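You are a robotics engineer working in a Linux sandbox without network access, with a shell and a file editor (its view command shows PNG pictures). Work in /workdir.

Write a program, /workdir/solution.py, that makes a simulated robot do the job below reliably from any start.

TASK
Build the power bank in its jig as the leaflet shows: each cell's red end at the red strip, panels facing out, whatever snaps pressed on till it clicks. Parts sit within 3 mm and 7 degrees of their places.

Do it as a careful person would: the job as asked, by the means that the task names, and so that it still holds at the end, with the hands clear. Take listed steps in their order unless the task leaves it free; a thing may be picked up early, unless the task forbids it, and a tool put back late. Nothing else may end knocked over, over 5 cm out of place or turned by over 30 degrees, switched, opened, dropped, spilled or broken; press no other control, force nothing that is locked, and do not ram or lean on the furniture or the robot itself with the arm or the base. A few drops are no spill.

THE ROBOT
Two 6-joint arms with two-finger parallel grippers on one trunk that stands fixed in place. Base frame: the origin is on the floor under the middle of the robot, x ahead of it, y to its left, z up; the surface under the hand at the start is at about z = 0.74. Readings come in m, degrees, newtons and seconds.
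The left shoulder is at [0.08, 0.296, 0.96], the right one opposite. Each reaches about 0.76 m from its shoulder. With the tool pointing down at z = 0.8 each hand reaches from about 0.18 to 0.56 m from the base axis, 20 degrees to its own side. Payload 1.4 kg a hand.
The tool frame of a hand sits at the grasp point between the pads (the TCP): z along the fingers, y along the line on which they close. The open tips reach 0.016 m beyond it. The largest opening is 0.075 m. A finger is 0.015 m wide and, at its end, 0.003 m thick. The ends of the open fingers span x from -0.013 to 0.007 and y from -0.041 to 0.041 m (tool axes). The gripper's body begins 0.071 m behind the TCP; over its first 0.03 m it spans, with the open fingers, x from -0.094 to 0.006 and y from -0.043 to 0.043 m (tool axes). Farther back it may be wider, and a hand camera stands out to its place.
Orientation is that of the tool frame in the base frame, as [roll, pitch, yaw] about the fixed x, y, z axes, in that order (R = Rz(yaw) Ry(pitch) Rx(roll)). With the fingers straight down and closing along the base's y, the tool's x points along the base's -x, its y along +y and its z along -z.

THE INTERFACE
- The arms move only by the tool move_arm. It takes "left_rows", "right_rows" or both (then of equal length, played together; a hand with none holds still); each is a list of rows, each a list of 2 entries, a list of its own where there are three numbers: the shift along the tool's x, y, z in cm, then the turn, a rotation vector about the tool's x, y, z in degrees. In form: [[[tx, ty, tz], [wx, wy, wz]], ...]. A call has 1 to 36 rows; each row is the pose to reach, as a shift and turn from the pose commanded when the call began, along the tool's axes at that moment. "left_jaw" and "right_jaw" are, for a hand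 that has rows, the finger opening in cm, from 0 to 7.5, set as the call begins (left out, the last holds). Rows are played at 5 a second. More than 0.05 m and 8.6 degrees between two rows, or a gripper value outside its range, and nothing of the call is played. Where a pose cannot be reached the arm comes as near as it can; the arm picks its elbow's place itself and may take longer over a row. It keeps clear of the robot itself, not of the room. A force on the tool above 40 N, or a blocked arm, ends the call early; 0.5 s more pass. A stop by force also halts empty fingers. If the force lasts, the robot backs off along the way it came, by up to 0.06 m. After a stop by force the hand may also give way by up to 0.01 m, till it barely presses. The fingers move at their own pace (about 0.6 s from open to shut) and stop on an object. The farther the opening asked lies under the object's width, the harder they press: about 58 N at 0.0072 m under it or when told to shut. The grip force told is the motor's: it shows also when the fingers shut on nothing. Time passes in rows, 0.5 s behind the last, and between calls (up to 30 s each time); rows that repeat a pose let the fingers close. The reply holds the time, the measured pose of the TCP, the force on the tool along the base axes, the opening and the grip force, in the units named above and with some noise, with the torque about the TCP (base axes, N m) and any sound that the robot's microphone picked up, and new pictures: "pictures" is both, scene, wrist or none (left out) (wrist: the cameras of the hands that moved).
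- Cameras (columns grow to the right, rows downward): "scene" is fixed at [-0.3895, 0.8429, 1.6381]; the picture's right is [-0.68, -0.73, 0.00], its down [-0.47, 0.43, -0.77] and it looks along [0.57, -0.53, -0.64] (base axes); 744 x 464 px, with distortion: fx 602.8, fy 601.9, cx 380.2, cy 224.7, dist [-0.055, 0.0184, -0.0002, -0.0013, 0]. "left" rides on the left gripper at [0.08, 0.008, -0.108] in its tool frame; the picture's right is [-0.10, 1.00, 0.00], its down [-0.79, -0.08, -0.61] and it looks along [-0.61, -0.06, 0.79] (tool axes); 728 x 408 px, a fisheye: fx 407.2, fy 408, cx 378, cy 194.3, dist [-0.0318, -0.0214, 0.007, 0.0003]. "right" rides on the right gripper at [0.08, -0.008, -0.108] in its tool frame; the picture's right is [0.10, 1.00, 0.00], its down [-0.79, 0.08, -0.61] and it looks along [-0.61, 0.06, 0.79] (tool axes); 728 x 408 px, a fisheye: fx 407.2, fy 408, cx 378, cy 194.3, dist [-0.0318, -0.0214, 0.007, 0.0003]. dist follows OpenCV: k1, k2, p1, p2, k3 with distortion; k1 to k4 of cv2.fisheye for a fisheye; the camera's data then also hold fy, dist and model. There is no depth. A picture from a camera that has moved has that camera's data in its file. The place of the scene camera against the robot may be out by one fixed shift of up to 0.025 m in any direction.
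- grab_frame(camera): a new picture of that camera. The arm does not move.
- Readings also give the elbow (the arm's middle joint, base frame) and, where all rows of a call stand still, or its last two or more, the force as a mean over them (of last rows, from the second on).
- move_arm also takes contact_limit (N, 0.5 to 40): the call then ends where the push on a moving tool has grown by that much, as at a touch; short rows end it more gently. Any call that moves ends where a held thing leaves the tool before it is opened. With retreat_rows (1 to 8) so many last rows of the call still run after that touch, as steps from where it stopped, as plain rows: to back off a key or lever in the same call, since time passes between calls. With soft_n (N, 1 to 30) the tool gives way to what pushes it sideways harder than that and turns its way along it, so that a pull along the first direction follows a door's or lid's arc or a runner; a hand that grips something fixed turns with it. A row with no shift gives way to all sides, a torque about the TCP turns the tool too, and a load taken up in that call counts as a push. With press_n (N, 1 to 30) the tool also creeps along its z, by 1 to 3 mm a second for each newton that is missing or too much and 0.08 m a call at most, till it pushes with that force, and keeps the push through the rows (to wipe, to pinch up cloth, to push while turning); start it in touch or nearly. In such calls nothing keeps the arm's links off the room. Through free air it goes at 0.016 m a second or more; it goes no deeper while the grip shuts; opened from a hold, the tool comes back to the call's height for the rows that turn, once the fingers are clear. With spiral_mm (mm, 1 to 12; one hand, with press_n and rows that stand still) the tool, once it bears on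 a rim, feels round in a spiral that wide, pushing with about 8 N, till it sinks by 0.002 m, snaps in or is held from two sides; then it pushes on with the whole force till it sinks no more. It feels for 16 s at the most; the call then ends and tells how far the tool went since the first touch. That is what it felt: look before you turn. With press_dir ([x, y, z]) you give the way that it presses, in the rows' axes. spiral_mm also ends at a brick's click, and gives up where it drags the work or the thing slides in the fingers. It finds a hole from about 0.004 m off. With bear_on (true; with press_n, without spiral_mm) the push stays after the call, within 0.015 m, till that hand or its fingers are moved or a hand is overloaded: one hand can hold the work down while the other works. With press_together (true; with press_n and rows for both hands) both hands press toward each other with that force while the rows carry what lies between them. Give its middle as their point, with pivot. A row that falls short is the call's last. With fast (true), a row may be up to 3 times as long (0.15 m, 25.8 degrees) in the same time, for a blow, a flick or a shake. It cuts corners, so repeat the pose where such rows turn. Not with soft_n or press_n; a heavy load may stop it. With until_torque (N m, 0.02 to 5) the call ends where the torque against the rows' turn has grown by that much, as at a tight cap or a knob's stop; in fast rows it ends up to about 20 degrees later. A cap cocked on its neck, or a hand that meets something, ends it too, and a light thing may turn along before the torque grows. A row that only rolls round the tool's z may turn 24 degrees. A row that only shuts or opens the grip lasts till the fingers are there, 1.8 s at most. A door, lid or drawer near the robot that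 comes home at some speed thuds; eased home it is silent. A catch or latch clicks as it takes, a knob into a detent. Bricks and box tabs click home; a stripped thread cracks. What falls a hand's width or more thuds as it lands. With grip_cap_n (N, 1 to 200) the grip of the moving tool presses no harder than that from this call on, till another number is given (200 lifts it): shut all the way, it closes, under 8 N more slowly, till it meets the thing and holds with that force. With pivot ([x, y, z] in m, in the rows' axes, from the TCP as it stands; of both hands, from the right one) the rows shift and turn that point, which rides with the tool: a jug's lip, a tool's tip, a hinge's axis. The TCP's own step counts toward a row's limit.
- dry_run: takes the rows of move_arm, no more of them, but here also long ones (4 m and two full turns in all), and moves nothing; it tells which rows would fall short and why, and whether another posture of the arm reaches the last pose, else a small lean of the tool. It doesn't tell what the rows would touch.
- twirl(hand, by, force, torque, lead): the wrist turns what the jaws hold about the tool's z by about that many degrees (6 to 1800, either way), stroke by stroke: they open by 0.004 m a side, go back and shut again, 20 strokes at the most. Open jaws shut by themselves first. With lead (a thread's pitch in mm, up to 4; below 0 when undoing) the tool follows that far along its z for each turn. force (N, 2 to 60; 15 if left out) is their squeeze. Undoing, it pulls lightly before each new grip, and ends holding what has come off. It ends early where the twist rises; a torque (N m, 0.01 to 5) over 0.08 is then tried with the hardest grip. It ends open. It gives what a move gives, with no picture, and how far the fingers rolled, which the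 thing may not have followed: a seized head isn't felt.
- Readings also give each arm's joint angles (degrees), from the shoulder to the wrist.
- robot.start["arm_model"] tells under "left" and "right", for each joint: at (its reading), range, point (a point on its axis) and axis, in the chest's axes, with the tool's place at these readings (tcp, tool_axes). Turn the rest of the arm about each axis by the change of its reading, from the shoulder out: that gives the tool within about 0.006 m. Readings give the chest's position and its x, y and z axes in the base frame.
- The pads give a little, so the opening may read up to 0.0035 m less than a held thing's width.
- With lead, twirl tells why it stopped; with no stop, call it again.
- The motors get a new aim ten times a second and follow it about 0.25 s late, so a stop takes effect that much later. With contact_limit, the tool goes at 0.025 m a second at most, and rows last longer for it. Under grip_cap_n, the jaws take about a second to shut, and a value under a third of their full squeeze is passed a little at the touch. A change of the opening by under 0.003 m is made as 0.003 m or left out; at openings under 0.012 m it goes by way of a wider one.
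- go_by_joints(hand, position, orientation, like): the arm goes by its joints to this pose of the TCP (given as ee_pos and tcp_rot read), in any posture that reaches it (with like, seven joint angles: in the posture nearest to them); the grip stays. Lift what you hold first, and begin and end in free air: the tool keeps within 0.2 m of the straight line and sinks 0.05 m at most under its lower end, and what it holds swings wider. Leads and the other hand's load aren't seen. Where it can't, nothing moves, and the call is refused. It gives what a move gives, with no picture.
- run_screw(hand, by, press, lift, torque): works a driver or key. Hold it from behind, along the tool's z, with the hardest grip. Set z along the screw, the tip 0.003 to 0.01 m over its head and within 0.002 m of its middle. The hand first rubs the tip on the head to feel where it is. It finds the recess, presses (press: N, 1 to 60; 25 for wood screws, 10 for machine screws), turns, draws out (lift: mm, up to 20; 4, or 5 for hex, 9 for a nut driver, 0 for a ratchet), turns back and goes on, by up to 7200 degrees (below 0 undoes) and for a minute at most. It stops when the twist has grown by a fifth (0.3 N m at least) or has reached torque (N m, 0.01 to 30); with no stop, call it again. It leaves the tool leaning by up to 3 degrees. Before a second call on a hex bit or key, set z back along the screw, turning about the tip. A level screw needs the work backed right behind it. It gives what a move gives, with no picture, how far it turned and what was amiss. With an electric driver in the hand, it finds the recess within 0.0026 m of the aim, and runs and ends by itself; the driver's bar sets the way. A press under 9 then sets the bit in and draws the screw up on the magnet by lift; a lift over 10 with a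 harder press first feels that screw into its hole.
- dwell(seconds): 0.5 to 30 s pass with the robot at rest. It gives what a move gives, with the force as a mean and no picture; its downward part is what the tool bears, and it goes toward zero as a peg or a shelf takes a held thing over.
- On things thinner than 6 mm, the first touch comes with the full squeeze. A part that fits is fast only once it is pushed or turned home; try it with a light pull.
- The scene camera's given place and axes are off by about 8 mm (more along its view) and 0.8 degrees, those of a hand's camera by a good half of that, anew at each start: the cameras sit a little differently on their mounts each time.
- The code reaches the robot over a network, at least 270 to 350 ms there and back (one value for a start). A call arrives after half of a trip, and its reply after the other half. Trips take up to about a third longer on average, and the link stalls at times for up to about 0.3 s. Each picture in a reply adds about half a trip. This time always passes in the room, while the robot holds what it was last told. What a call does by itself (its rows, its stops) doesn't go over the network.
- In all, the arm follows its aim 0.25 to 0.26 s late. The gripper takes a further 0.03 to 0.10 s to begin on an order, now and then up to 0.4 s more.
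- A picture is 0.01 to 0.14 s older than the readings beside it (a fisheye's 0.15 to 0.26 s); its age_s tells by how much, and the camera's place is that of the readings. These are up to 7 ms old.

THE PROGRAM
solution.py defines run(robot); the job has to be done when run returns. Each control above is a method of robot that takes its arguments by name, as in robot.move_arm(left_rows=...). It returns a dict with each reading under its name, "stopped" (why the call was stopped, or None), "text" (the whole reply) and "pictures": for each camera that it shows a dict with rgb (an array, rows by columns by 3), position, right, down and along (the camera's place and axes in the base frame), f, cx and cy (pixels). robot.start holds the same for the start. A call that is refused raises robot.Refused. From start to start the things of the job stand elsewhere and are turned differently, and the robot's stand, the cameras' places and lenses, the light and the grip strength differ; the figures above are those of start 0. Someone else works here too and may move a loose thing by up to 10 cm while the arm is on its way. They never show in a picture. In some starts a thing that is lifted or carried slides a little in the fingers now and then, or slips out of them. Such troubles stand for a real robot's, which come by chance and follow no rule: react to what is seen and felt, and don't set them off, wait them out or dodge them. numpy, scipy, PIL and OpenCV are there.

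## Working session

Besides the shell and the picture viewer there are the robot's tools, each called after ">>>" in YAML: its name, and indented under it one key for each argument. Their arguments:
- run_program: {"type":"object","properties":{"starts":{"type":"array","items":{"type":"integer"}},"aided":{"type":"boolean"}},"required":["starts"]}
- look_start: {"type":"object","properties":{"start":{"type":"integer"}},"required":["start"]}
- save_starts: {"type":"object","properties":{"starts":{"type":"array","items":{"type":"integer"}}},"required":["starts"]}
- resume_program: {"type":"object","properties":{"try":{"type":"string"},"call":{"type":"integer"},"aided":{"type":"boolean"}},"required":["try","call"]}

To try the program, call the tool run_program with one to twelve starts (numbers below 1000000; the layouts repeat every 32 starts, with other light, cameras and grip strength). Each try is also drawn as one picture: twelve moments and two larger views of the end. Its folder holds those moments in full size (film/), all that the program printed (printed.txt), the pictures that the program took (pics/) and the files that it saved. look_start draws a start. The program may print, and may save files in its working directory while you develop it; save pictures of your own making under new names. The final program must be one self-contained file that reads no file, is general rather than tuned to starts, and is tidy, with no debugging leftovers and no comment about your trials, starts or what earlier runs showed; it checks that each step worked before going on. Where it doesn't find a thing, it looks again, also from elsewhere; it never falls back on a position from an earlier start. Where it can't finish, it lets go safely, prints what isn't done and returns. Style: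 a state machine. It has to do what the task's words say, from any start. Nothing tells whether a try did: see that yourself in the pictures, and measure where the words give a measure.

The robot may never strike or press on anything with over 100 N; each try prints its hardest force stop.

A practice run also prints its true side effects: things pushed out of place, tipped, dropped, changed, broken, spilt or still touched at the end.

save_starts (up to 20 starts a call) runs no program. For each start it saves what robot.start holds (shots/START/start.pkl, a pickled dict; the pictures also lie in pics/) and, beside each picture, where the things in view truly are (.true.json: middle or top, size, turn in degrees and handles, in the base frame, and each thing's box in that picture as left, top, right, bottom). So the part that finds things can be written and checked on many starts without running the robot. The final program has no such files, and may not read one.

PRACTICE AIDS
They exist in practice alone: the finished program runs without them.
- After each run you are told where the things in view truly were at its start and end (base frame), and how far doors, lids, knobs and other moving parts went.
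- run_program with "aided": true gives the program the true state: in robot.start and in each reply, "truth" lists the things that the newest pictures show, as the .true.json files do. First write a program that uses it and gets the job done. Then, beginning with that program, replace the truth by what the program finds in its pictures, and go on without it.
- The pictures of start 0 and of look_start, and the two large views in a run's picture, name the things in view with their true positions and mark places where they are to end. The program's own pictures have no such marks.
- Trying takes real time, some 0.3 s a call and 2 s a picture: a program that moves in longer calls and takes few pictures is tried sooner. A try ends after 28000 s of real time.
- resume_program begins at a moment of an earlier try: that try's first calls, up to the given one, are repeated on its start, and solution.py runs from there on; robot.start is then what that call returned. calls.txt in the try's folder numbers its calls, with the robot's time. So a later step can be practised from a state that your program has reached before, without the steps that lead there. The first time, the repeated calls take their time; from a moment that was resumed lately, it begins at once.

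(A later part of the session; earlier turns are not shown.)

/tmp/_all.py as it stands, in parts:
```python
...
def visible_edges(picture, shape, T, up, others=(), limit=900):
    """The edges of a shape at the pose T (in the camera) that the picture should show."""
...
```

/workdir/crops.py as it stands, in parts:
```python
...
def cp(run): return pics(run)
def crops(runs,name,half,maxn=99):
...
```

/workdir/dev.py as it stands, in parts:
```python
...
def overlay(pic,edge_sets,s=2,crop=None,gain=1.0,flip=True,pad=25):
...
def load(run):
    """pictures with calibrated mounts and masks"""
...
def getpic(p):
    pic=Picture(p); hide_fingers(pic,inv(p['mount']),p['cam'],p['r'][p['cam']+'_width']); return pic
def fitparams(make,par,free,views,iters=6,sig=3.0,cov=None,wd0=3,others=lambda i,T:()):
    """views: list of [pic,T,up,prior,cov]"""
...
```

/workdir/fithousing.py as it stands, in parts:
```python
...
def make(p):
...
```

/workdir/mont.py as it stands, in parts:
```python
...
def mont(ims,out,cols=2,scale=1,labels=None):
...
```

```bash
cd /workdir && cat ex/base.py ex/e4.py crops.py tr.py mont.py
```

```text
import numpy as np, cv2, pickle, time
from scipy.spatial.transform import Rotation as Rot
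np.set_printoptions(precision=4, suppress=True, linewidth=170)
rad=np.radians; deg=np.degrees
def Rz(a): c,s=np.cos(a),np.sin(a); return np.array([[c,-s,0],[s,c,0],[0,0,1.]])
def Ry(a): c,s=np.cos(a),np.sin(a); return np.array([[c,0,s],[0,1,0],[-s,0,c]])
def Rx(a): c,s=np.cos(a),np.sin(a); return np.array([[1,0,0],[0,c,-s],[0,s,c]])
def TT(R=np.eye(3),p=(0,0,0)):
    T=np.eye(4); T[:3,:3]=R; T[:3,3]=p; return T
def inv(T): return TT(T[:3,:3].T,-T[:3,:3].T@T[:3,3])
def rv(R): return Rot.from_matrix(R).as_rotvec()
DOWN=np.diag([-1.,1,-1])
BASE={'left':np.array([.06,.3,.96]),'right':np.array([.06,-.3,.96])}
L0,L1,L2,L3,L4,L5,L6=.02,.264,.245,.06,.074,.1663,.0443
LO=rad([-140,-88,2,-88,-88,-118]); HI=rad([140,118,175,88,88,118])
def fk(h,q,jac=False):
    p=BASE[h].copy(); P=[p]; A=[np.array([0,0,1.])]; R=Rz(q[0])
    p=p+R@[L0,0,0]; P.append(p); A.append(R[:,1]); R=R@Ry(q[1])
    p=p+R@[0,0,L1]; P.append(p); A.append(R[:,1]); R=R@Ry(q[2])
    p=p+R@[-L3,0,L2]; P.append(p); A.append(R[:,1]); R=R@Ry(q[3])
    p=p+R@[0,0,L4]; P.append(p); A.append(R[:,0]); R=R@Rx(q[4])
    P.append(p); A.append(R[:,2]); R=R@Rz(q[5]); p=p+R@[L6,0,L5]
    if jac: return np.vstack([np.cross(A,p-np.array(P)).T,np.array(A).T])
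    return TT(R,p)
def ik(h,T):
    R=T[:3,:3]; w=T[:3,3]-R@[L6,0,L5]-BASE[h]
    a=np.arctan2(w[1],w[0]); Rp=Rz(-a)@R; z=Rp[:,2]
    b=-np.arcsin(z[1]); ph=np.arctan2(z[0],z[2])%(2*np.pi)
    M=Rx(-b)@Ry(-ph)@Rp; g=np.arctan2(M[1,0],M[0,0])
    r=np.hypot(w[0],w[1])-L0-L4*np.sin(ph); hh=w[2]-L4*np.cos(ph)
    Lf=np.hypot(L2,L3); c=(r*r+hh*hh-L1*L1-Lf*Lf)/(2*L1*Lf)
    if abs(c)>1: return None
    e=np.arccos(c); q2=np.arctan2(r,hh)-np.arctan2(Lf*np.sin(e),L1+Lf*np.cos(e)); q3=e+np.arctan2(L3,L2)
    return np.array([a,q2,q3,ph-q2-q3,b,g])
def reach(h,T,m=3):
    q=ik(h,T)
    return q is not None and (q>LO+rad(m)).all() and (q<HI-rad(m)).all() and q[2]>rad(28)
def meas(r,h): return TT(Rot.from_euler('xyz',r[h+'_tcp_rot'],degrees=True).as_matrix(),r[h+'_ee_pos'])
def wrench(r,h): return np.r_[r[h+'_contact_force'],r[h+'_ft_torque']]
def interp(A,B,ds=0.03,da=8):
    d=B[:3,3]-A[:3,3]; w=rv(A[:3,:3].T@B[:3,:3])
    n=int(max(1,np.ceil(np.linalg.norm(d)/ds),np.ceil(deg(np.linalg.norm(w))/da)))
    return [TT(A[:3,:3]@Rot.from_rotvec(w*i/n).as_matrix(),A[:3,3]+d*i/n) for i in range(1,n+1)]
class Ex:
    def __init__(s,robot):
        s.r=robot; s.last=robot.start; s.log=[robot.start]
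        s.cmd={h:meas(robot.start,h) for h in BASE}
    def call(s,name,tag='',**k):
        r=getattr(s.r,name)(**k)
        r['tag']=tag; r['args']=(name,k); r['cmd']=dict(s.cmd)
        s.log.append(r)
        if 'left_ee_pos' in r: s.last=r
        return r
    def play(s,h,Ts,tag='',quiet=False,**k):
        while len(Ts)>36:
            s.play(h,Ts[:30],tag,True); Ts=Ts[30:]
        rows=[]
        for T in Ts:
            D=inv(s.cmd[h])@T; rows.append([(D[:3,3]*100).tolist(),deg(rv(D[:3,:3])).tolist()])
        s.cmd[h]=Ts[-1]
        r=s.call('move_arm',tag,**{h+'_rows':rows},**k)
        if not quiet: s.show(h,tag)
        return r
    def show(s,h,tag=''):
        r=s.last; M=meas(r,h); qm=ik(h,M); qc=ik(h,s.cmd[h])
        print(tag,h[0],r['t'],M[:3,3],'dq',None if qm is None or qc is None else deg(qc-qm).round(2),'dp',((s.cmd[h][:3,3]-M[:3,3])*1e3).round(1),'F',wrench(r,h),'w',r[h+'_width'],r['stopped'] or '',[v for k,v in r.items() if 'reach' in k or 'sound' in k or 'heard' in k] or '')
    def go(s,h,T,tag='',hold=1,ds=0.03,**k):
        if not reach(h,T,1): print(tag,'UNREACHABLE',None if ik(h,T) is None else deg(ik(h,T))); return None
        Ts=interp(s.cmd[h],T,ds)
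        if not all(reach(h,t,1) for t in Ts):
            qa,qb=ik(h,s.cmd[h]),ik(h,T); n=int(1.6*len(Ts))+2
            Ts=[fk(h,qa+(qb-qa)*i/n) for i in range(1,n+1)]
        return s.play(h,Ts+[T]*hold,tag,**k)
    def sync(s,h,T):
        s.cmd[h]=T
        r=s.call('go_by_joints','sync',hand=h,position=T[:3,3].tolist(),orientation=Rot.from_matrix(T[:3,:3]).as_euler('xyz',degrees=True).tolist())
        s.show(h,'sync')
    def shot(s,h,tag=''):
        return s.call('grab_frame',tag,camera=h)
    def save(s,name='log.pkl'):
        pickle.dump(s.log,open(name,'wb'))
def tool(yaw,pitch=0,roll=0):
    return Rz(rad(yaw))@Ry(rad(-pitch))@Rx(rad(roll))@DOWN
def lookat(target,yaw,pitch,h,roll=0,off=0.0):
    """TCP at height h; the target is seen just past the fingertips, off = extra turn of the ray"""
    R=tool(yaw,pitch,roll); c=R@[0.08,0,-0.108]; d=R@[-np.sin(rad(28-off)),0,np.cos(rad(28-off))]
    t=(target[2]-(h+c[2]))/d[2]
    return TT(R,np.array(target)-d*t-c)
def run(robot):
    e=Ex(robot)
    tr=robot.start['truth']
    e.sync('right',TT(DOWN,[0.25,-0.40,0.96]))
    e.sync('left',TT(DOWN,[0.25,0.40,0.96]))
    for h,s in (('left',1),('right',-1)):
        T=TT(tool(35*s,-12),[0.22,0.44*s,0.88])
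        e.go(h,T,quiet=True)
        for w in (7.5,4.5,2,0):
            e.play(h,[T]*6,f'jaw {w}',**{h+'_jaw':w},pictures='wrist',quiet=True)
        for k,(p,yaw,pitch) in enumerate([((0.24,0.42,0.98),15,-12),((0.36,0.42,0.98),10,8),((0.36,0.2,0.98),-12,8),((0.24,0.2,0.98),-20,-12)]):
            e.go(h,TT(tool(yaw*s,pitch),[p[0],p[1]*s,p[2]]),f'ov{k}',hold=3,pictures='wrist',quiet=True)
        seen=set()
        for t in tr:
            c=np.array(t['centre']); n=t['name']
            hand='left' if ('strip' in n or n=='green cell' or 'lid' in n) else 'right'
            if hand!=h or n in seen: continue
            seen.add(n)
            az=deg(np.arctan2(c[1]-.3*s,c[0]-.06))
            for yaw,pitch in ((0,0),(0,25),(-50,0),(-95,-10),(-95,15),(50,0),(95,-10),(95,15)):
                T=lookat(c,az+yaw,pitch,0.815 if 'lid' in n else 0.80,off=-3)
                if reach(h,T):
                    U=e.cmd[h].copy(); U[2,3]=max(U[2,3],0.84)
                    if reach(h,U): e.go(h,U,quiet=True,hold=0,**{h+'_jaw':7.5})
                    U=T.copy(); U[2,3]=0.84
                    if reach(h,U): e.go(h,U,quiet=True,hold=0)
                    e.go(h,T,f'{n}|{yaw} {pitch}',hold=4,pictures='wrist',quiet=True)
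        U=e.cmd[h].copy(); U[2,3]=0.85
        if reach(h,U): e.go(h,U,quiet=True)
        e.go(h,TT(DOWN,[0.25,0.4*s,0.96]),quiet=True)
    e.save()
from dev import *
from functools import lru_cache
@lru_cache(4)
def cp(run): return pics(run)
def crops(runs,name,half,maxn=99):
    out=[];lab=[]
    for run in runs:
        for i,p in enumerate(cp(run)):
            if p['tag'].startswith(name+'|'):
                pic=Picture(p)
                uv=[pic.project(apply(inv(camT(p)),t['centre'])) for t in p['truth'] if t['name']==name]
                if not uv: continue
                u,v=min(uv,key=lambda t:np.hypot(t[0]-378,t[1]-130))
                im=cv2.getRectSubPix(p['rgb'],half,(float(u),float(v)))[::-1,::-1,::-1]
                out.append(np.clip(im*1.25,0,255).astype(np.uint8)); lab.append(f"{run[9:]}:{i} "+p['tag'].split('|')[1])
    return out[:maxn],lab[:maxn]
if __name__=='__main__':
    a,l=crops(['007_start25'],'green circuit board',(170,150))
    b,m=crops(['007_start25','007_start16'],'charge display',(170,150))
    c,n=crops(['007_start25'],'red lamp button',(170,150))
    print(l,m,n)
    mont(a[:2]+a[3:5]+a[6:8]+b[:3]+b[-8:][::3]+c[1:2]+c[4:6],'v/a.png',5,2.2)
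import json,glob,pickle,numpy as np
def truth(s):
    out=[]
    for c in ['scene','left','right']:
        for t in json.load(open(f'/workdir/shots/{s}/pics/000_{c}.true.json'))['things']:
            if not any(o['name']==t['name'] and o.get('centre')==t.get('centre') for o in out): out.append(t)
    return out
if __name__=='__main__':
    import collections
    keys=set()
    by=collections.defaultdict(list)
    for s in range(32):
        for t in truth(s):
            keys|=set(t)
            by[t['name']].append((s,t))
    print(keys)
    for n,l in by.items():
        print('==',n,len(l),l[0][1]['size'])
        if n=='green cell': continue
        print(' | '.join(f"{s}: {t['centre'][0]:.3f} {t['centre'][1]:.3f} {t['centre'][2]:.3f} y{t['yaw']:.0f} t{t['tilt']}" for s,t in l))
import sys,cv2,numpy as np
def mont(ims,out,cols=2,scale=1,labels=None):
    ims=[cv2.resize(i,None,fx=scale,fy=scale,interpolation=cv2.INTER_CUBIC) if scale!=1 else i.copy() for i in ims]
    H=max(i.shape[0] for i in ims); W=max(i.shape[1] for i in ims)
    rows=(len(ims)+cols-1)//cols
    o=np.zeros((rows*H,cols*W,3),np.uint8)
    for k,i in enumerate(ims):
        if labels: cv2.putText(i,str(labels[k]),(3,14),0,0.5,(0,255,255),1)
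        o[k//cols*H:k//cols*H+i.shape[0],k%cols*W:k%cols*W+i.shape[1]]=i
    cv2.imwrite(out,o)
if __name__=='__main__':
    d=sys.argv[1]; 
    mont([cv2.imread(f'{d}/pics/{n}.png') for n in sys.argv[2:]],'/workdir/v/a.png',labels=sys.argv[2:])
```

```bash
cd /workdir && cat > fh2.py <<'E'
from fithousing import *
P=[p for p in load('006_start8') if p['tag'].startswith('h ')]
V=pickle.load(open('hviews.pkl','rb'))
views=[[getpic(p)]+list(v) for p,v in zip(P,V)]
free=[k for k in par if k not in('L','zb')]
t=time.time()
q=fitparams(make,par,free,views,iters=7)
print(time.time()-t)
pickle.dump((q,[v[1:] for v in views]),open('hviews2.pkl','wb'))
S=make(q)
mont([overlay(v[0],[visible_edges(v[0],S,v[1],v[2],limit=3000)],2,True) for v in (views[12],views[16])],'v/a.png',1)
print([p['tag'] for p in P])
E
python fh2.py
```

```text
score 0.619 0.557 W=40.09 wi=37.07 zf=9.04 zw=19.87 zr=17.58 rx=-18.04 rp=22.17 rt=1.29 ry=32.54 s0=22.05 s1=30.99 px=-17.96 pd=73.94 py=16.04 pa=4.03 pb=6.04 zp=27.69 pr=1.80 ph=3.81 sx=-18.07 sd=72.03 st=1.38 sy=30.19 zs=17.48 r0=63.52 r1=95.55 ra=15.05 rb=24.00 zl=12.93 bx=71.37 by=18.56 bh=4.29 br=1.55 g0=106.02 g1=100.78 g2=98.08 gy=26.01 gz=19.62 gi=30.60 gk=19.64 JL=119.09 JW=53.87 c0=109.68 c1=119.81 cy0=22.09 cy1=52.18 d0=41.65 d1=52.10 dx=75.18 zc=13.25
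24.386033296585083
['h 0.085 0 0 0.81', 'h 0.085 0 -18 0.81', 'h 0.085 0 20 0.81', 'h 0.085 -60 0 0.81', 'h 0.085 -90 0 0.81', 'h 0.085 -90 -25 0.81', 'h 0.085 -130 0 0.81', 'h 0.085 -40 -20 0.81', 'h 0.085 0 -10 0.86', 'h 0.085 45 -10 0.81', 'h 0.085 80 0 0.81', 'h 0.085 80 -25 0.81', 'h 0.0 0 0 0.81', 'h 0.0 0 -18 0.81', 'h 0.0 0 20 0.81', 'h 0.0 -60 0 0.81', 'h 0.0 -90 0 0.81', 'h 0.0 -90 -25 0.81', 'h 0.0 -130 0 0.81', 'h 0.0 0 -10 0.86', 'h 0.0 45 -10 0.81', 'h 0.0 80 0 0.81', 'h 0.0 80 -25 0.81', 'h -0.085 0 0 0.81', 'h -0.085 0 20 0.81', 'h -0.085 -60 0 0.81', 'h -0.085 -90 0 0.81', 'h -0.085 -130 0 0.81', 'h -0.085 0 -10 0.86', 'h -0.085 45 -10 0.81', 'h -0.085 80 -25 0.81']
```

View /workdir/v/a.png

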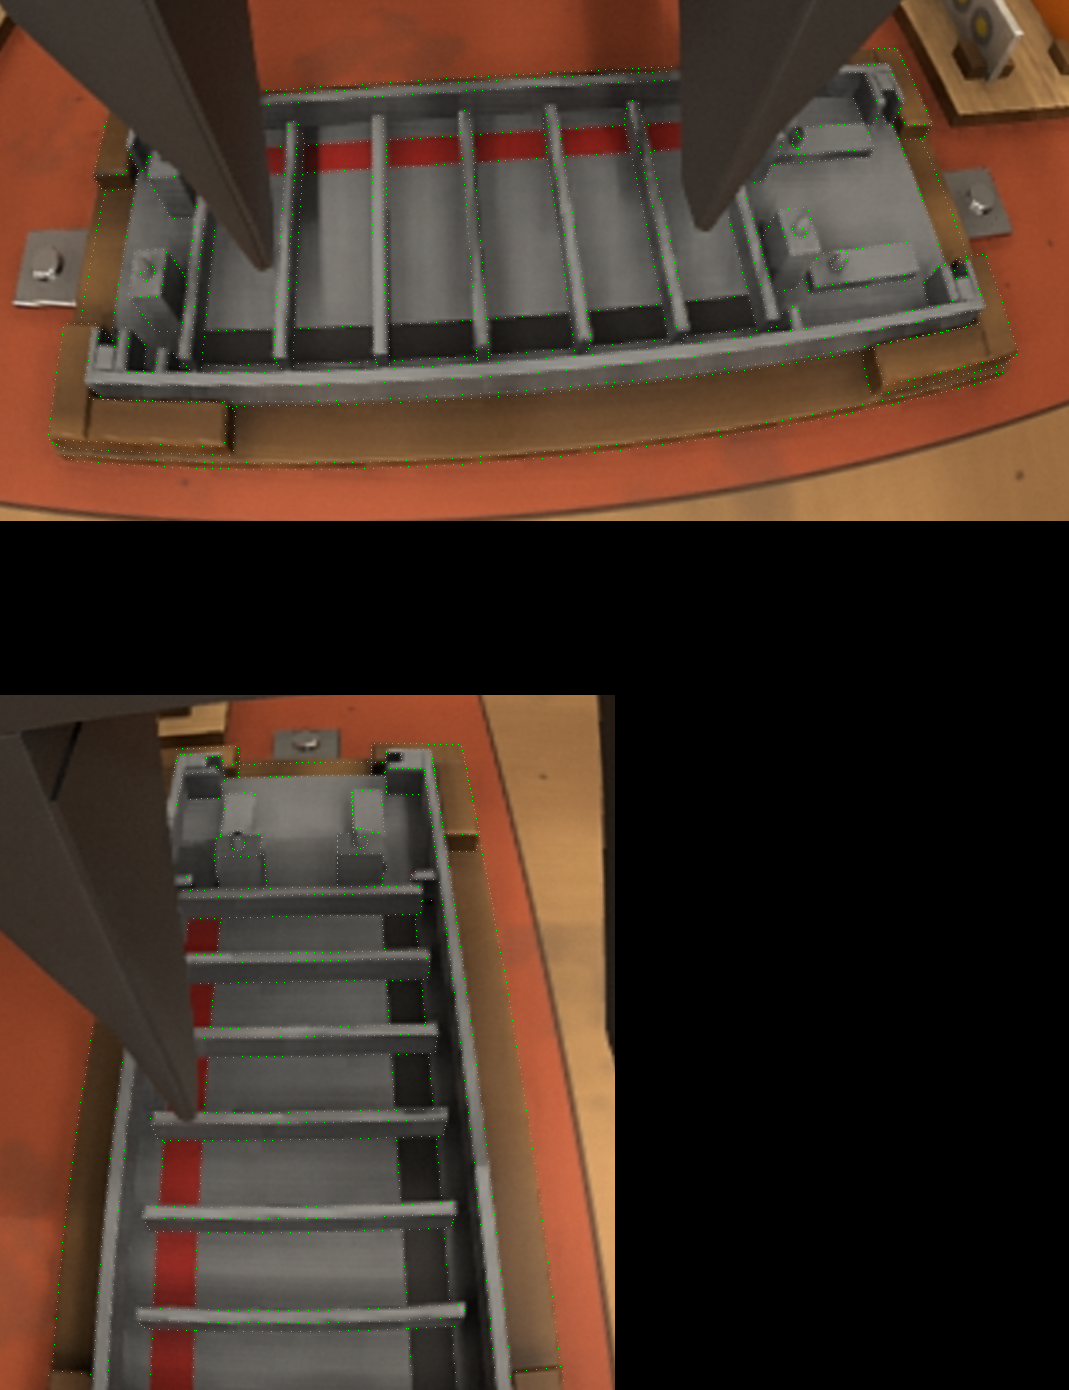

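View /workdir/start0/pics/000_scene.png

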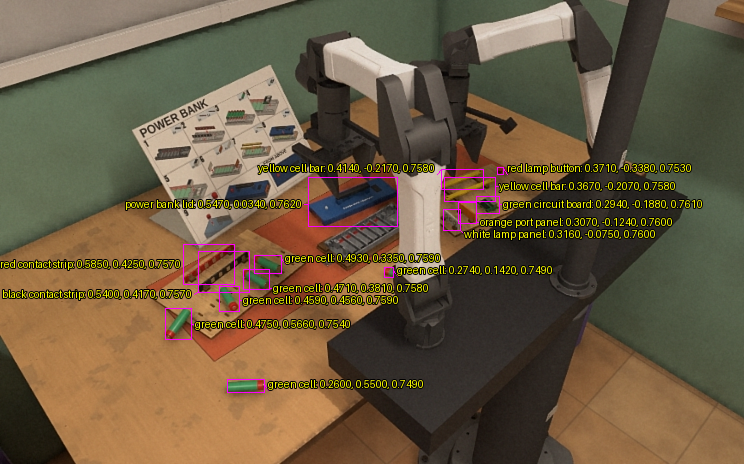

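```bash
cd /workdir && cat > t.py <<'E'
from crops import *
import collections
for run in ['007_start25','007_start0','007_start16']:
    print(run,collections.Counter(p['tag'].split('|')[0] for p in cp(run)))
a,l=crops(['007_start25'],'green circuit board',(170,150))
b,m=crops(['007_start25','007_start16'],'charge display',(170,150))
c,n=crops(['007_start25'],'red lamp button',(170,150))
mont(a[:2]+a[3:5]+a[6:8]+b[:3]+b[-8:][::3]+c[1:2]+c[4:6],'v/a.png',5,2.0)
E
python t.py
```

```text
007_start25 Counter({'black contact strip': 8, 'red contact strip': 8, 'green cell': 8, 'white lamp panel': 8, 'orange port panel': 8, 'green circuit board': 8, 'yellow cell bar': 8, 'red lamp button': 8, 'start': 3, 'charge display': 3, 'jaw 7.5': 2, 'jaw 4.5': 2, 'jaw 2': 2, 'jaw 0': 2, 'ov0': 2, 'ov1': 2, 'ov2': 2, 'ov3': 2, 'power bank lid': 1})
007_start0 Counter({'green cell': 8, 'white lamp panel': 8, 'orange port panel': 8, 'green circuit board': 8, 'yellow cell bar': 8, 'red lamp button': 8, 'black contact strip': 7, 'start': 3, 'charge display': 3, 'jaw 7.5': 2, 'jaw 4.5': 2, 'jaw 2': 2, 'jaw 0': 2, 'ov0': 2, 'ov1': 2, 'ov2': 2, 'ov3': 2, 'red contact strip': 1, 'power bank lid': 1})
007_start16 Counter({'black contact strip': 8, 'white lamp panel': 8, 'orange port panel': 8, 'green circuit board': 8, 'charge display': 8, 'yellow cell bar': 8, 'green cell': 7, 'red lamp button': 7, 'start': 3, 'red contact strip': 3, 'jaw 7.5': 2, 'jaw 4.5': 2, 'jaw 2': 2, 'jaw 0': 2, 'ov0': 2, 'ov1': 2, 'ov2': 2, 'ov3': 2, 'power bank lid': 1})
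```

View /workdir/v/a.png

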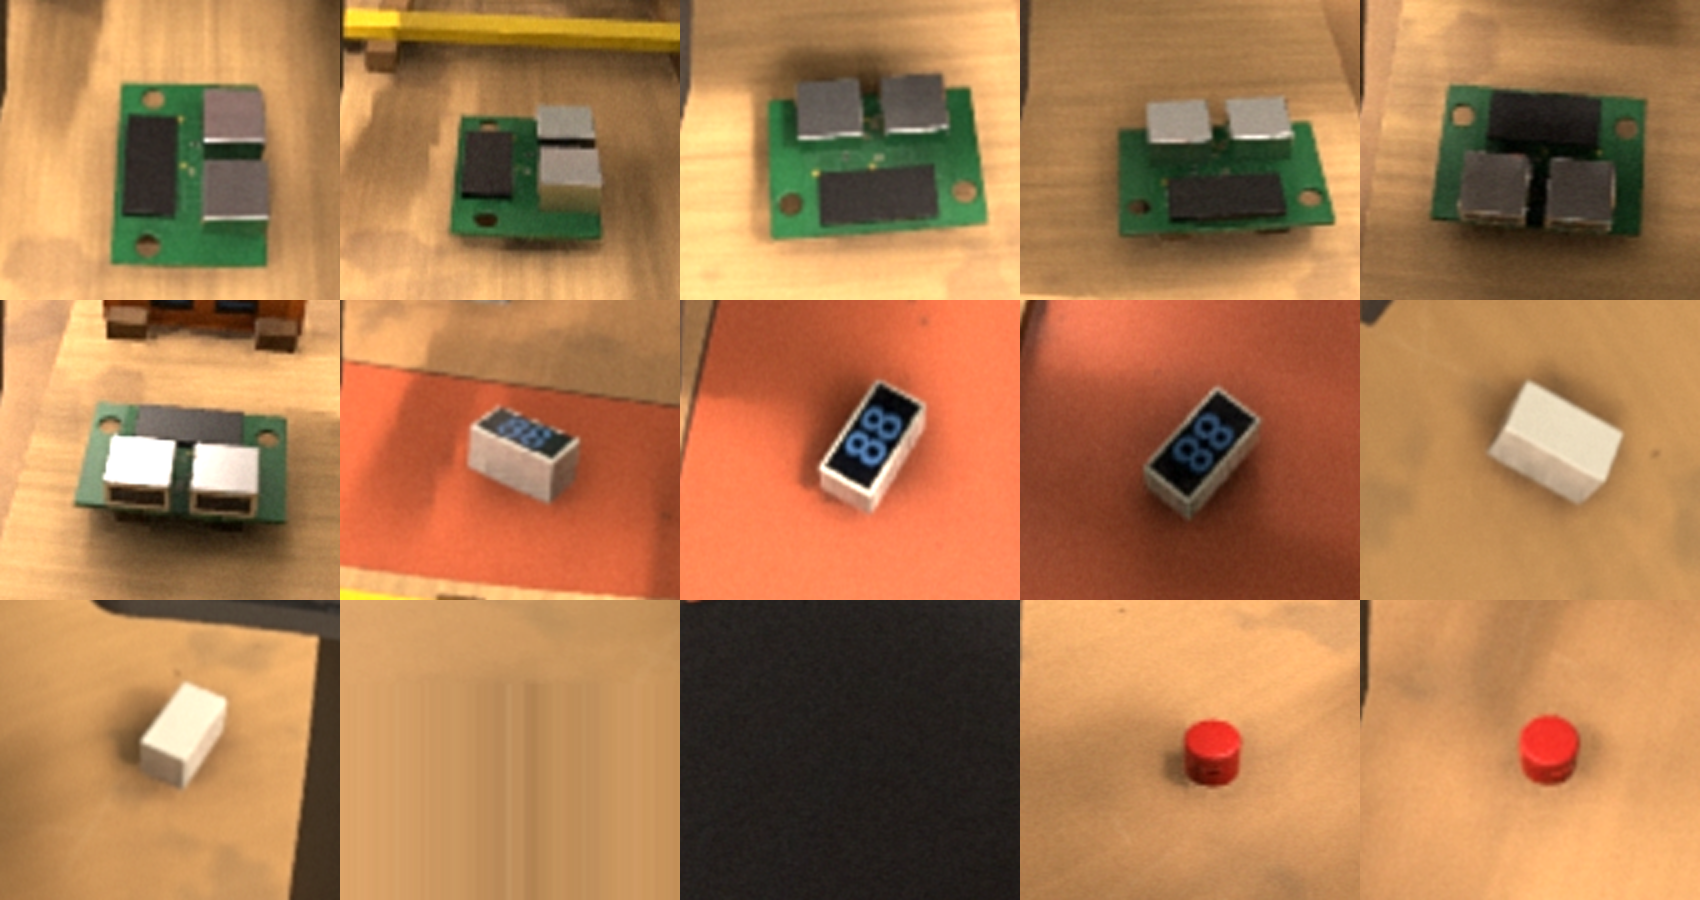

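View /workdir/v/leaf0.png

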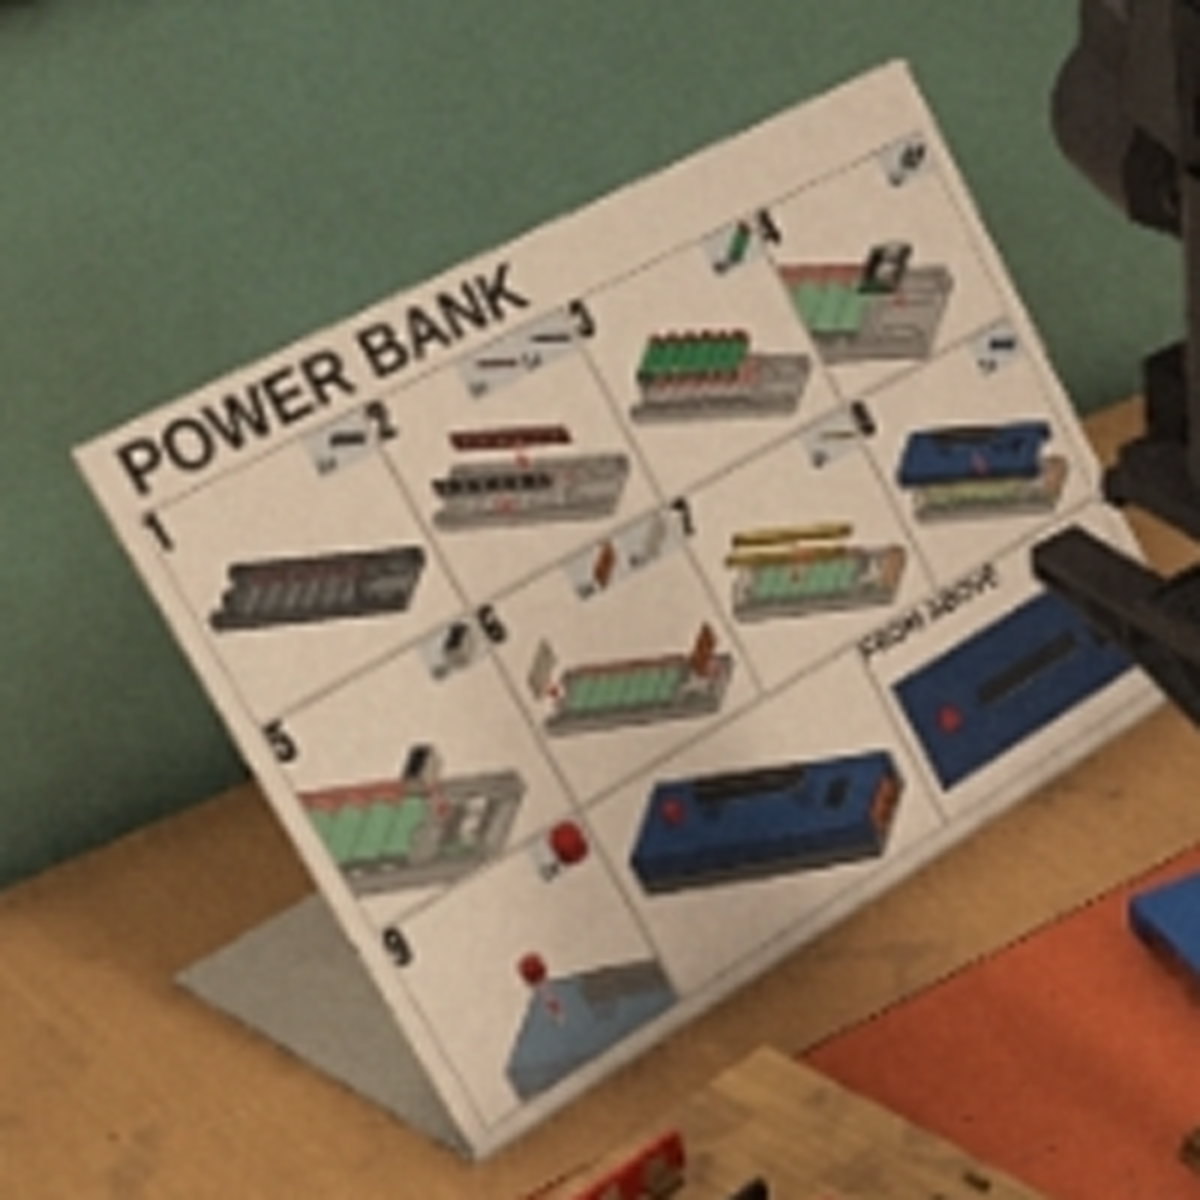

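```bash
cd /workdir && cat > t.py <<'E'
from crops import *
a,l=crops(['007_start25'],'white lamp panel',(220,130))
b,m=crops(['007_start25'],'orange port panel',(220,130))
c,n=crops(['007_start25'],'green cell',(220,130))
mont([a[0],a[3],a[4],a[7],b[0],b[3],b[4],b[7],c[0],c[3],c[4],c[7]],'v/a.png',4,1.8)
a,l=crops(['007_start25'],'red contact strip',(440,170))
b,m=crops(['007_start25'],'yellow cell bar',(440,170))
print(l,m)
mont([a[0],a[1],a[4],a[7],b[0],b[1]],'v/b.png',2,1.8)
E
python t.py
```

```text
['25:19 0 0', '25:20 0 25', '25:21 -50 0', '25:22 -95 -10', '25:23 -95 15', '25:24 50 0', '25:25 95 -10', '25:26 95 15'] ['25:71 0 0', '25:72 0 25', '25:73 -50 0', '25:74 -95 -10', '25:75 -95 15', '25:76 50 0', '25:77 95 -10', '25:78 95 15']
```

View /workdir/v/a.png

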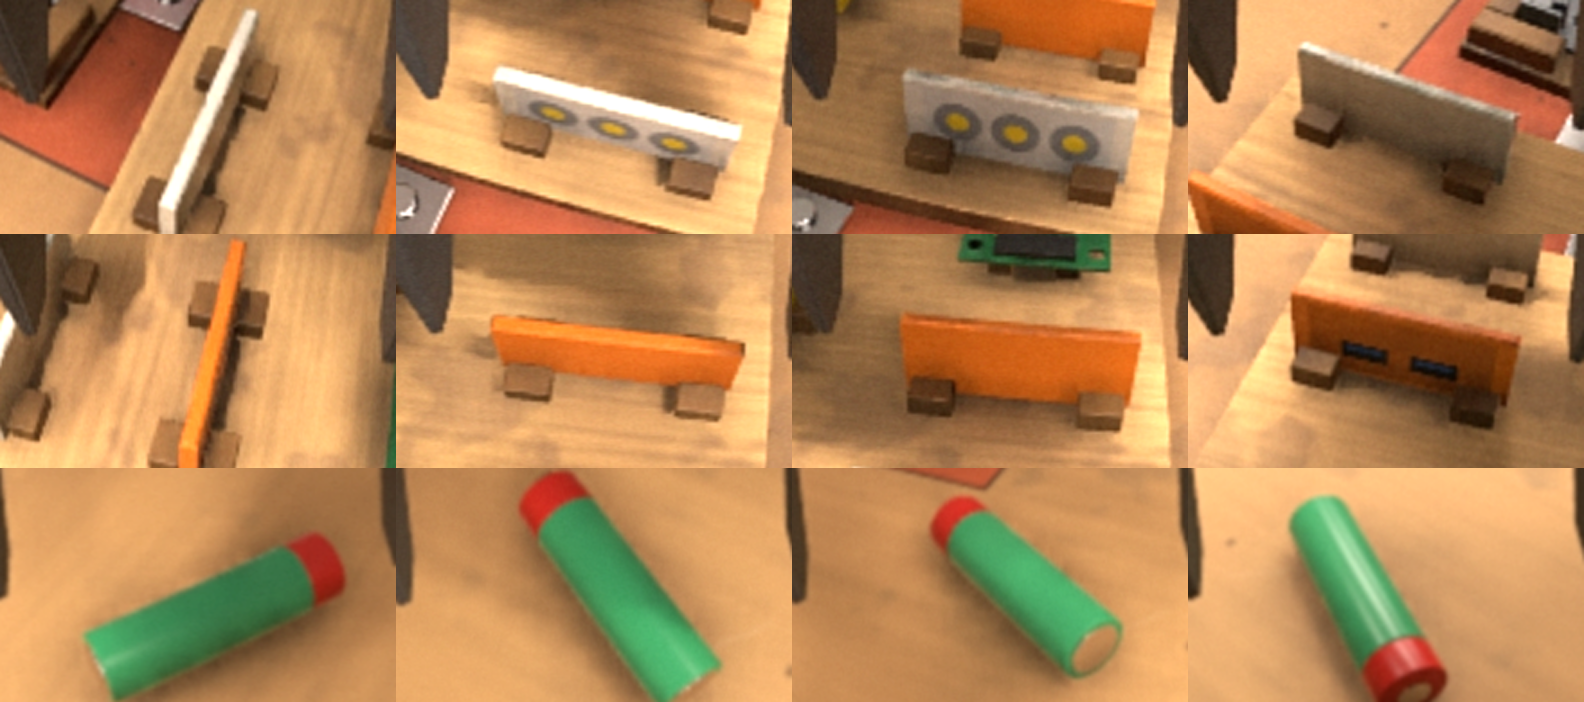

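View /workdir/v/b.png

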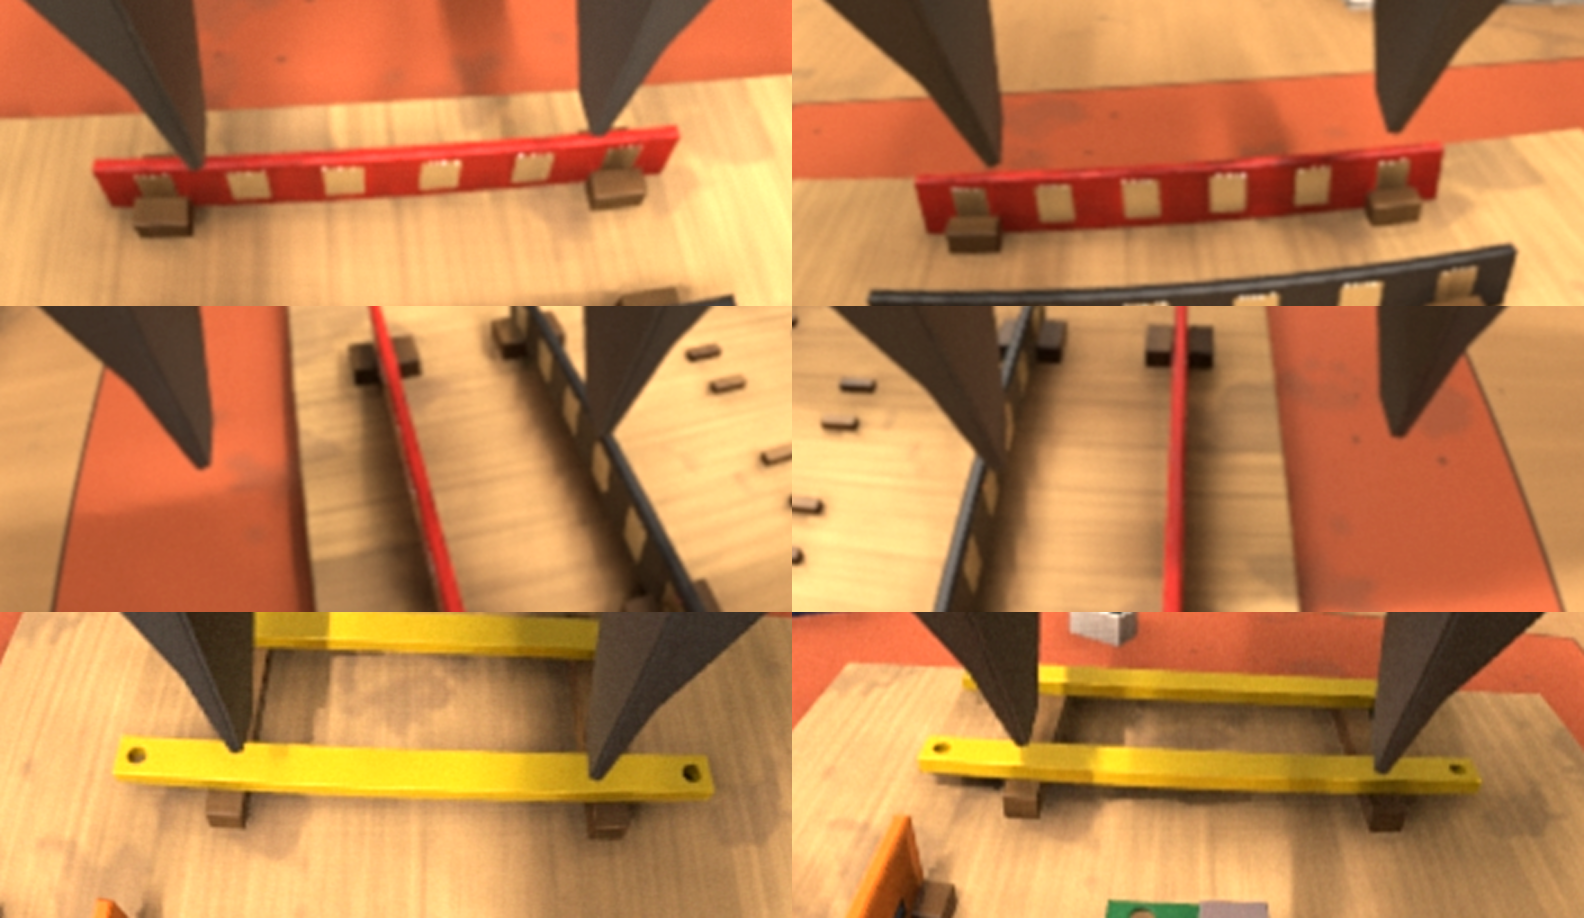

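```bash
cd /workdir && cat > t.py <<'E'
from crops import *
P=cp('004_start18'); print([(i,p['cam'][0],p['tag']) for i,p in enumerate(P)])
ims=[]
for run in ['007_start25','007_start16']:
    ims+=[p['rgb'][::-1,::-1,::-1][120:] for p in cp(run) if 'lid' in p['tag']]
ims+=[p['rgb'][::-1,::-1,::-1][120:] for p in P if 'lid' in p['tag']][:2]
mont(ims,'v/a.png',2,1.15)
ims=[p['rgb'][::-1,::-1,::-1] for p in cp('007_start25') if p['tag'].startswith('ov')]
mont([ims[i] for i in (1,2,6,5,0,3,7,4)],'v/b.png',4,0.6)
E
python t.py
```

```text
[(0, 's', 'start'), (1, 'r', 'start'), (2, 'l', 'start'), (3, 'l', 'v0'), (4, 'l', 'v1'), (5, 'l', 'v2'), (6, 'l', 'v3'), (7, 'l', 'v4'), (8, 'l', 'v5'), (9, 'l', 'v6'), (10, 'l', 'v7'), (11, 'l', 'v8'), (12, 'l', 'v9'), (13, 'l', 'v10'), (14, 'l', 'v11'), (15, 'l', 'v12'), (16, 'l', 'v13'), (17, 'r', 'r0'), (18, 'r', 'r1'), (19, 'r', 'r2'), (20, 'r', 'r3'), (21, 'r', 'r4'), (22, 'r', 'r5'), (23, 'r', 'r6'), (24, 'r', 'r7'), (25, 'r', '')]
```

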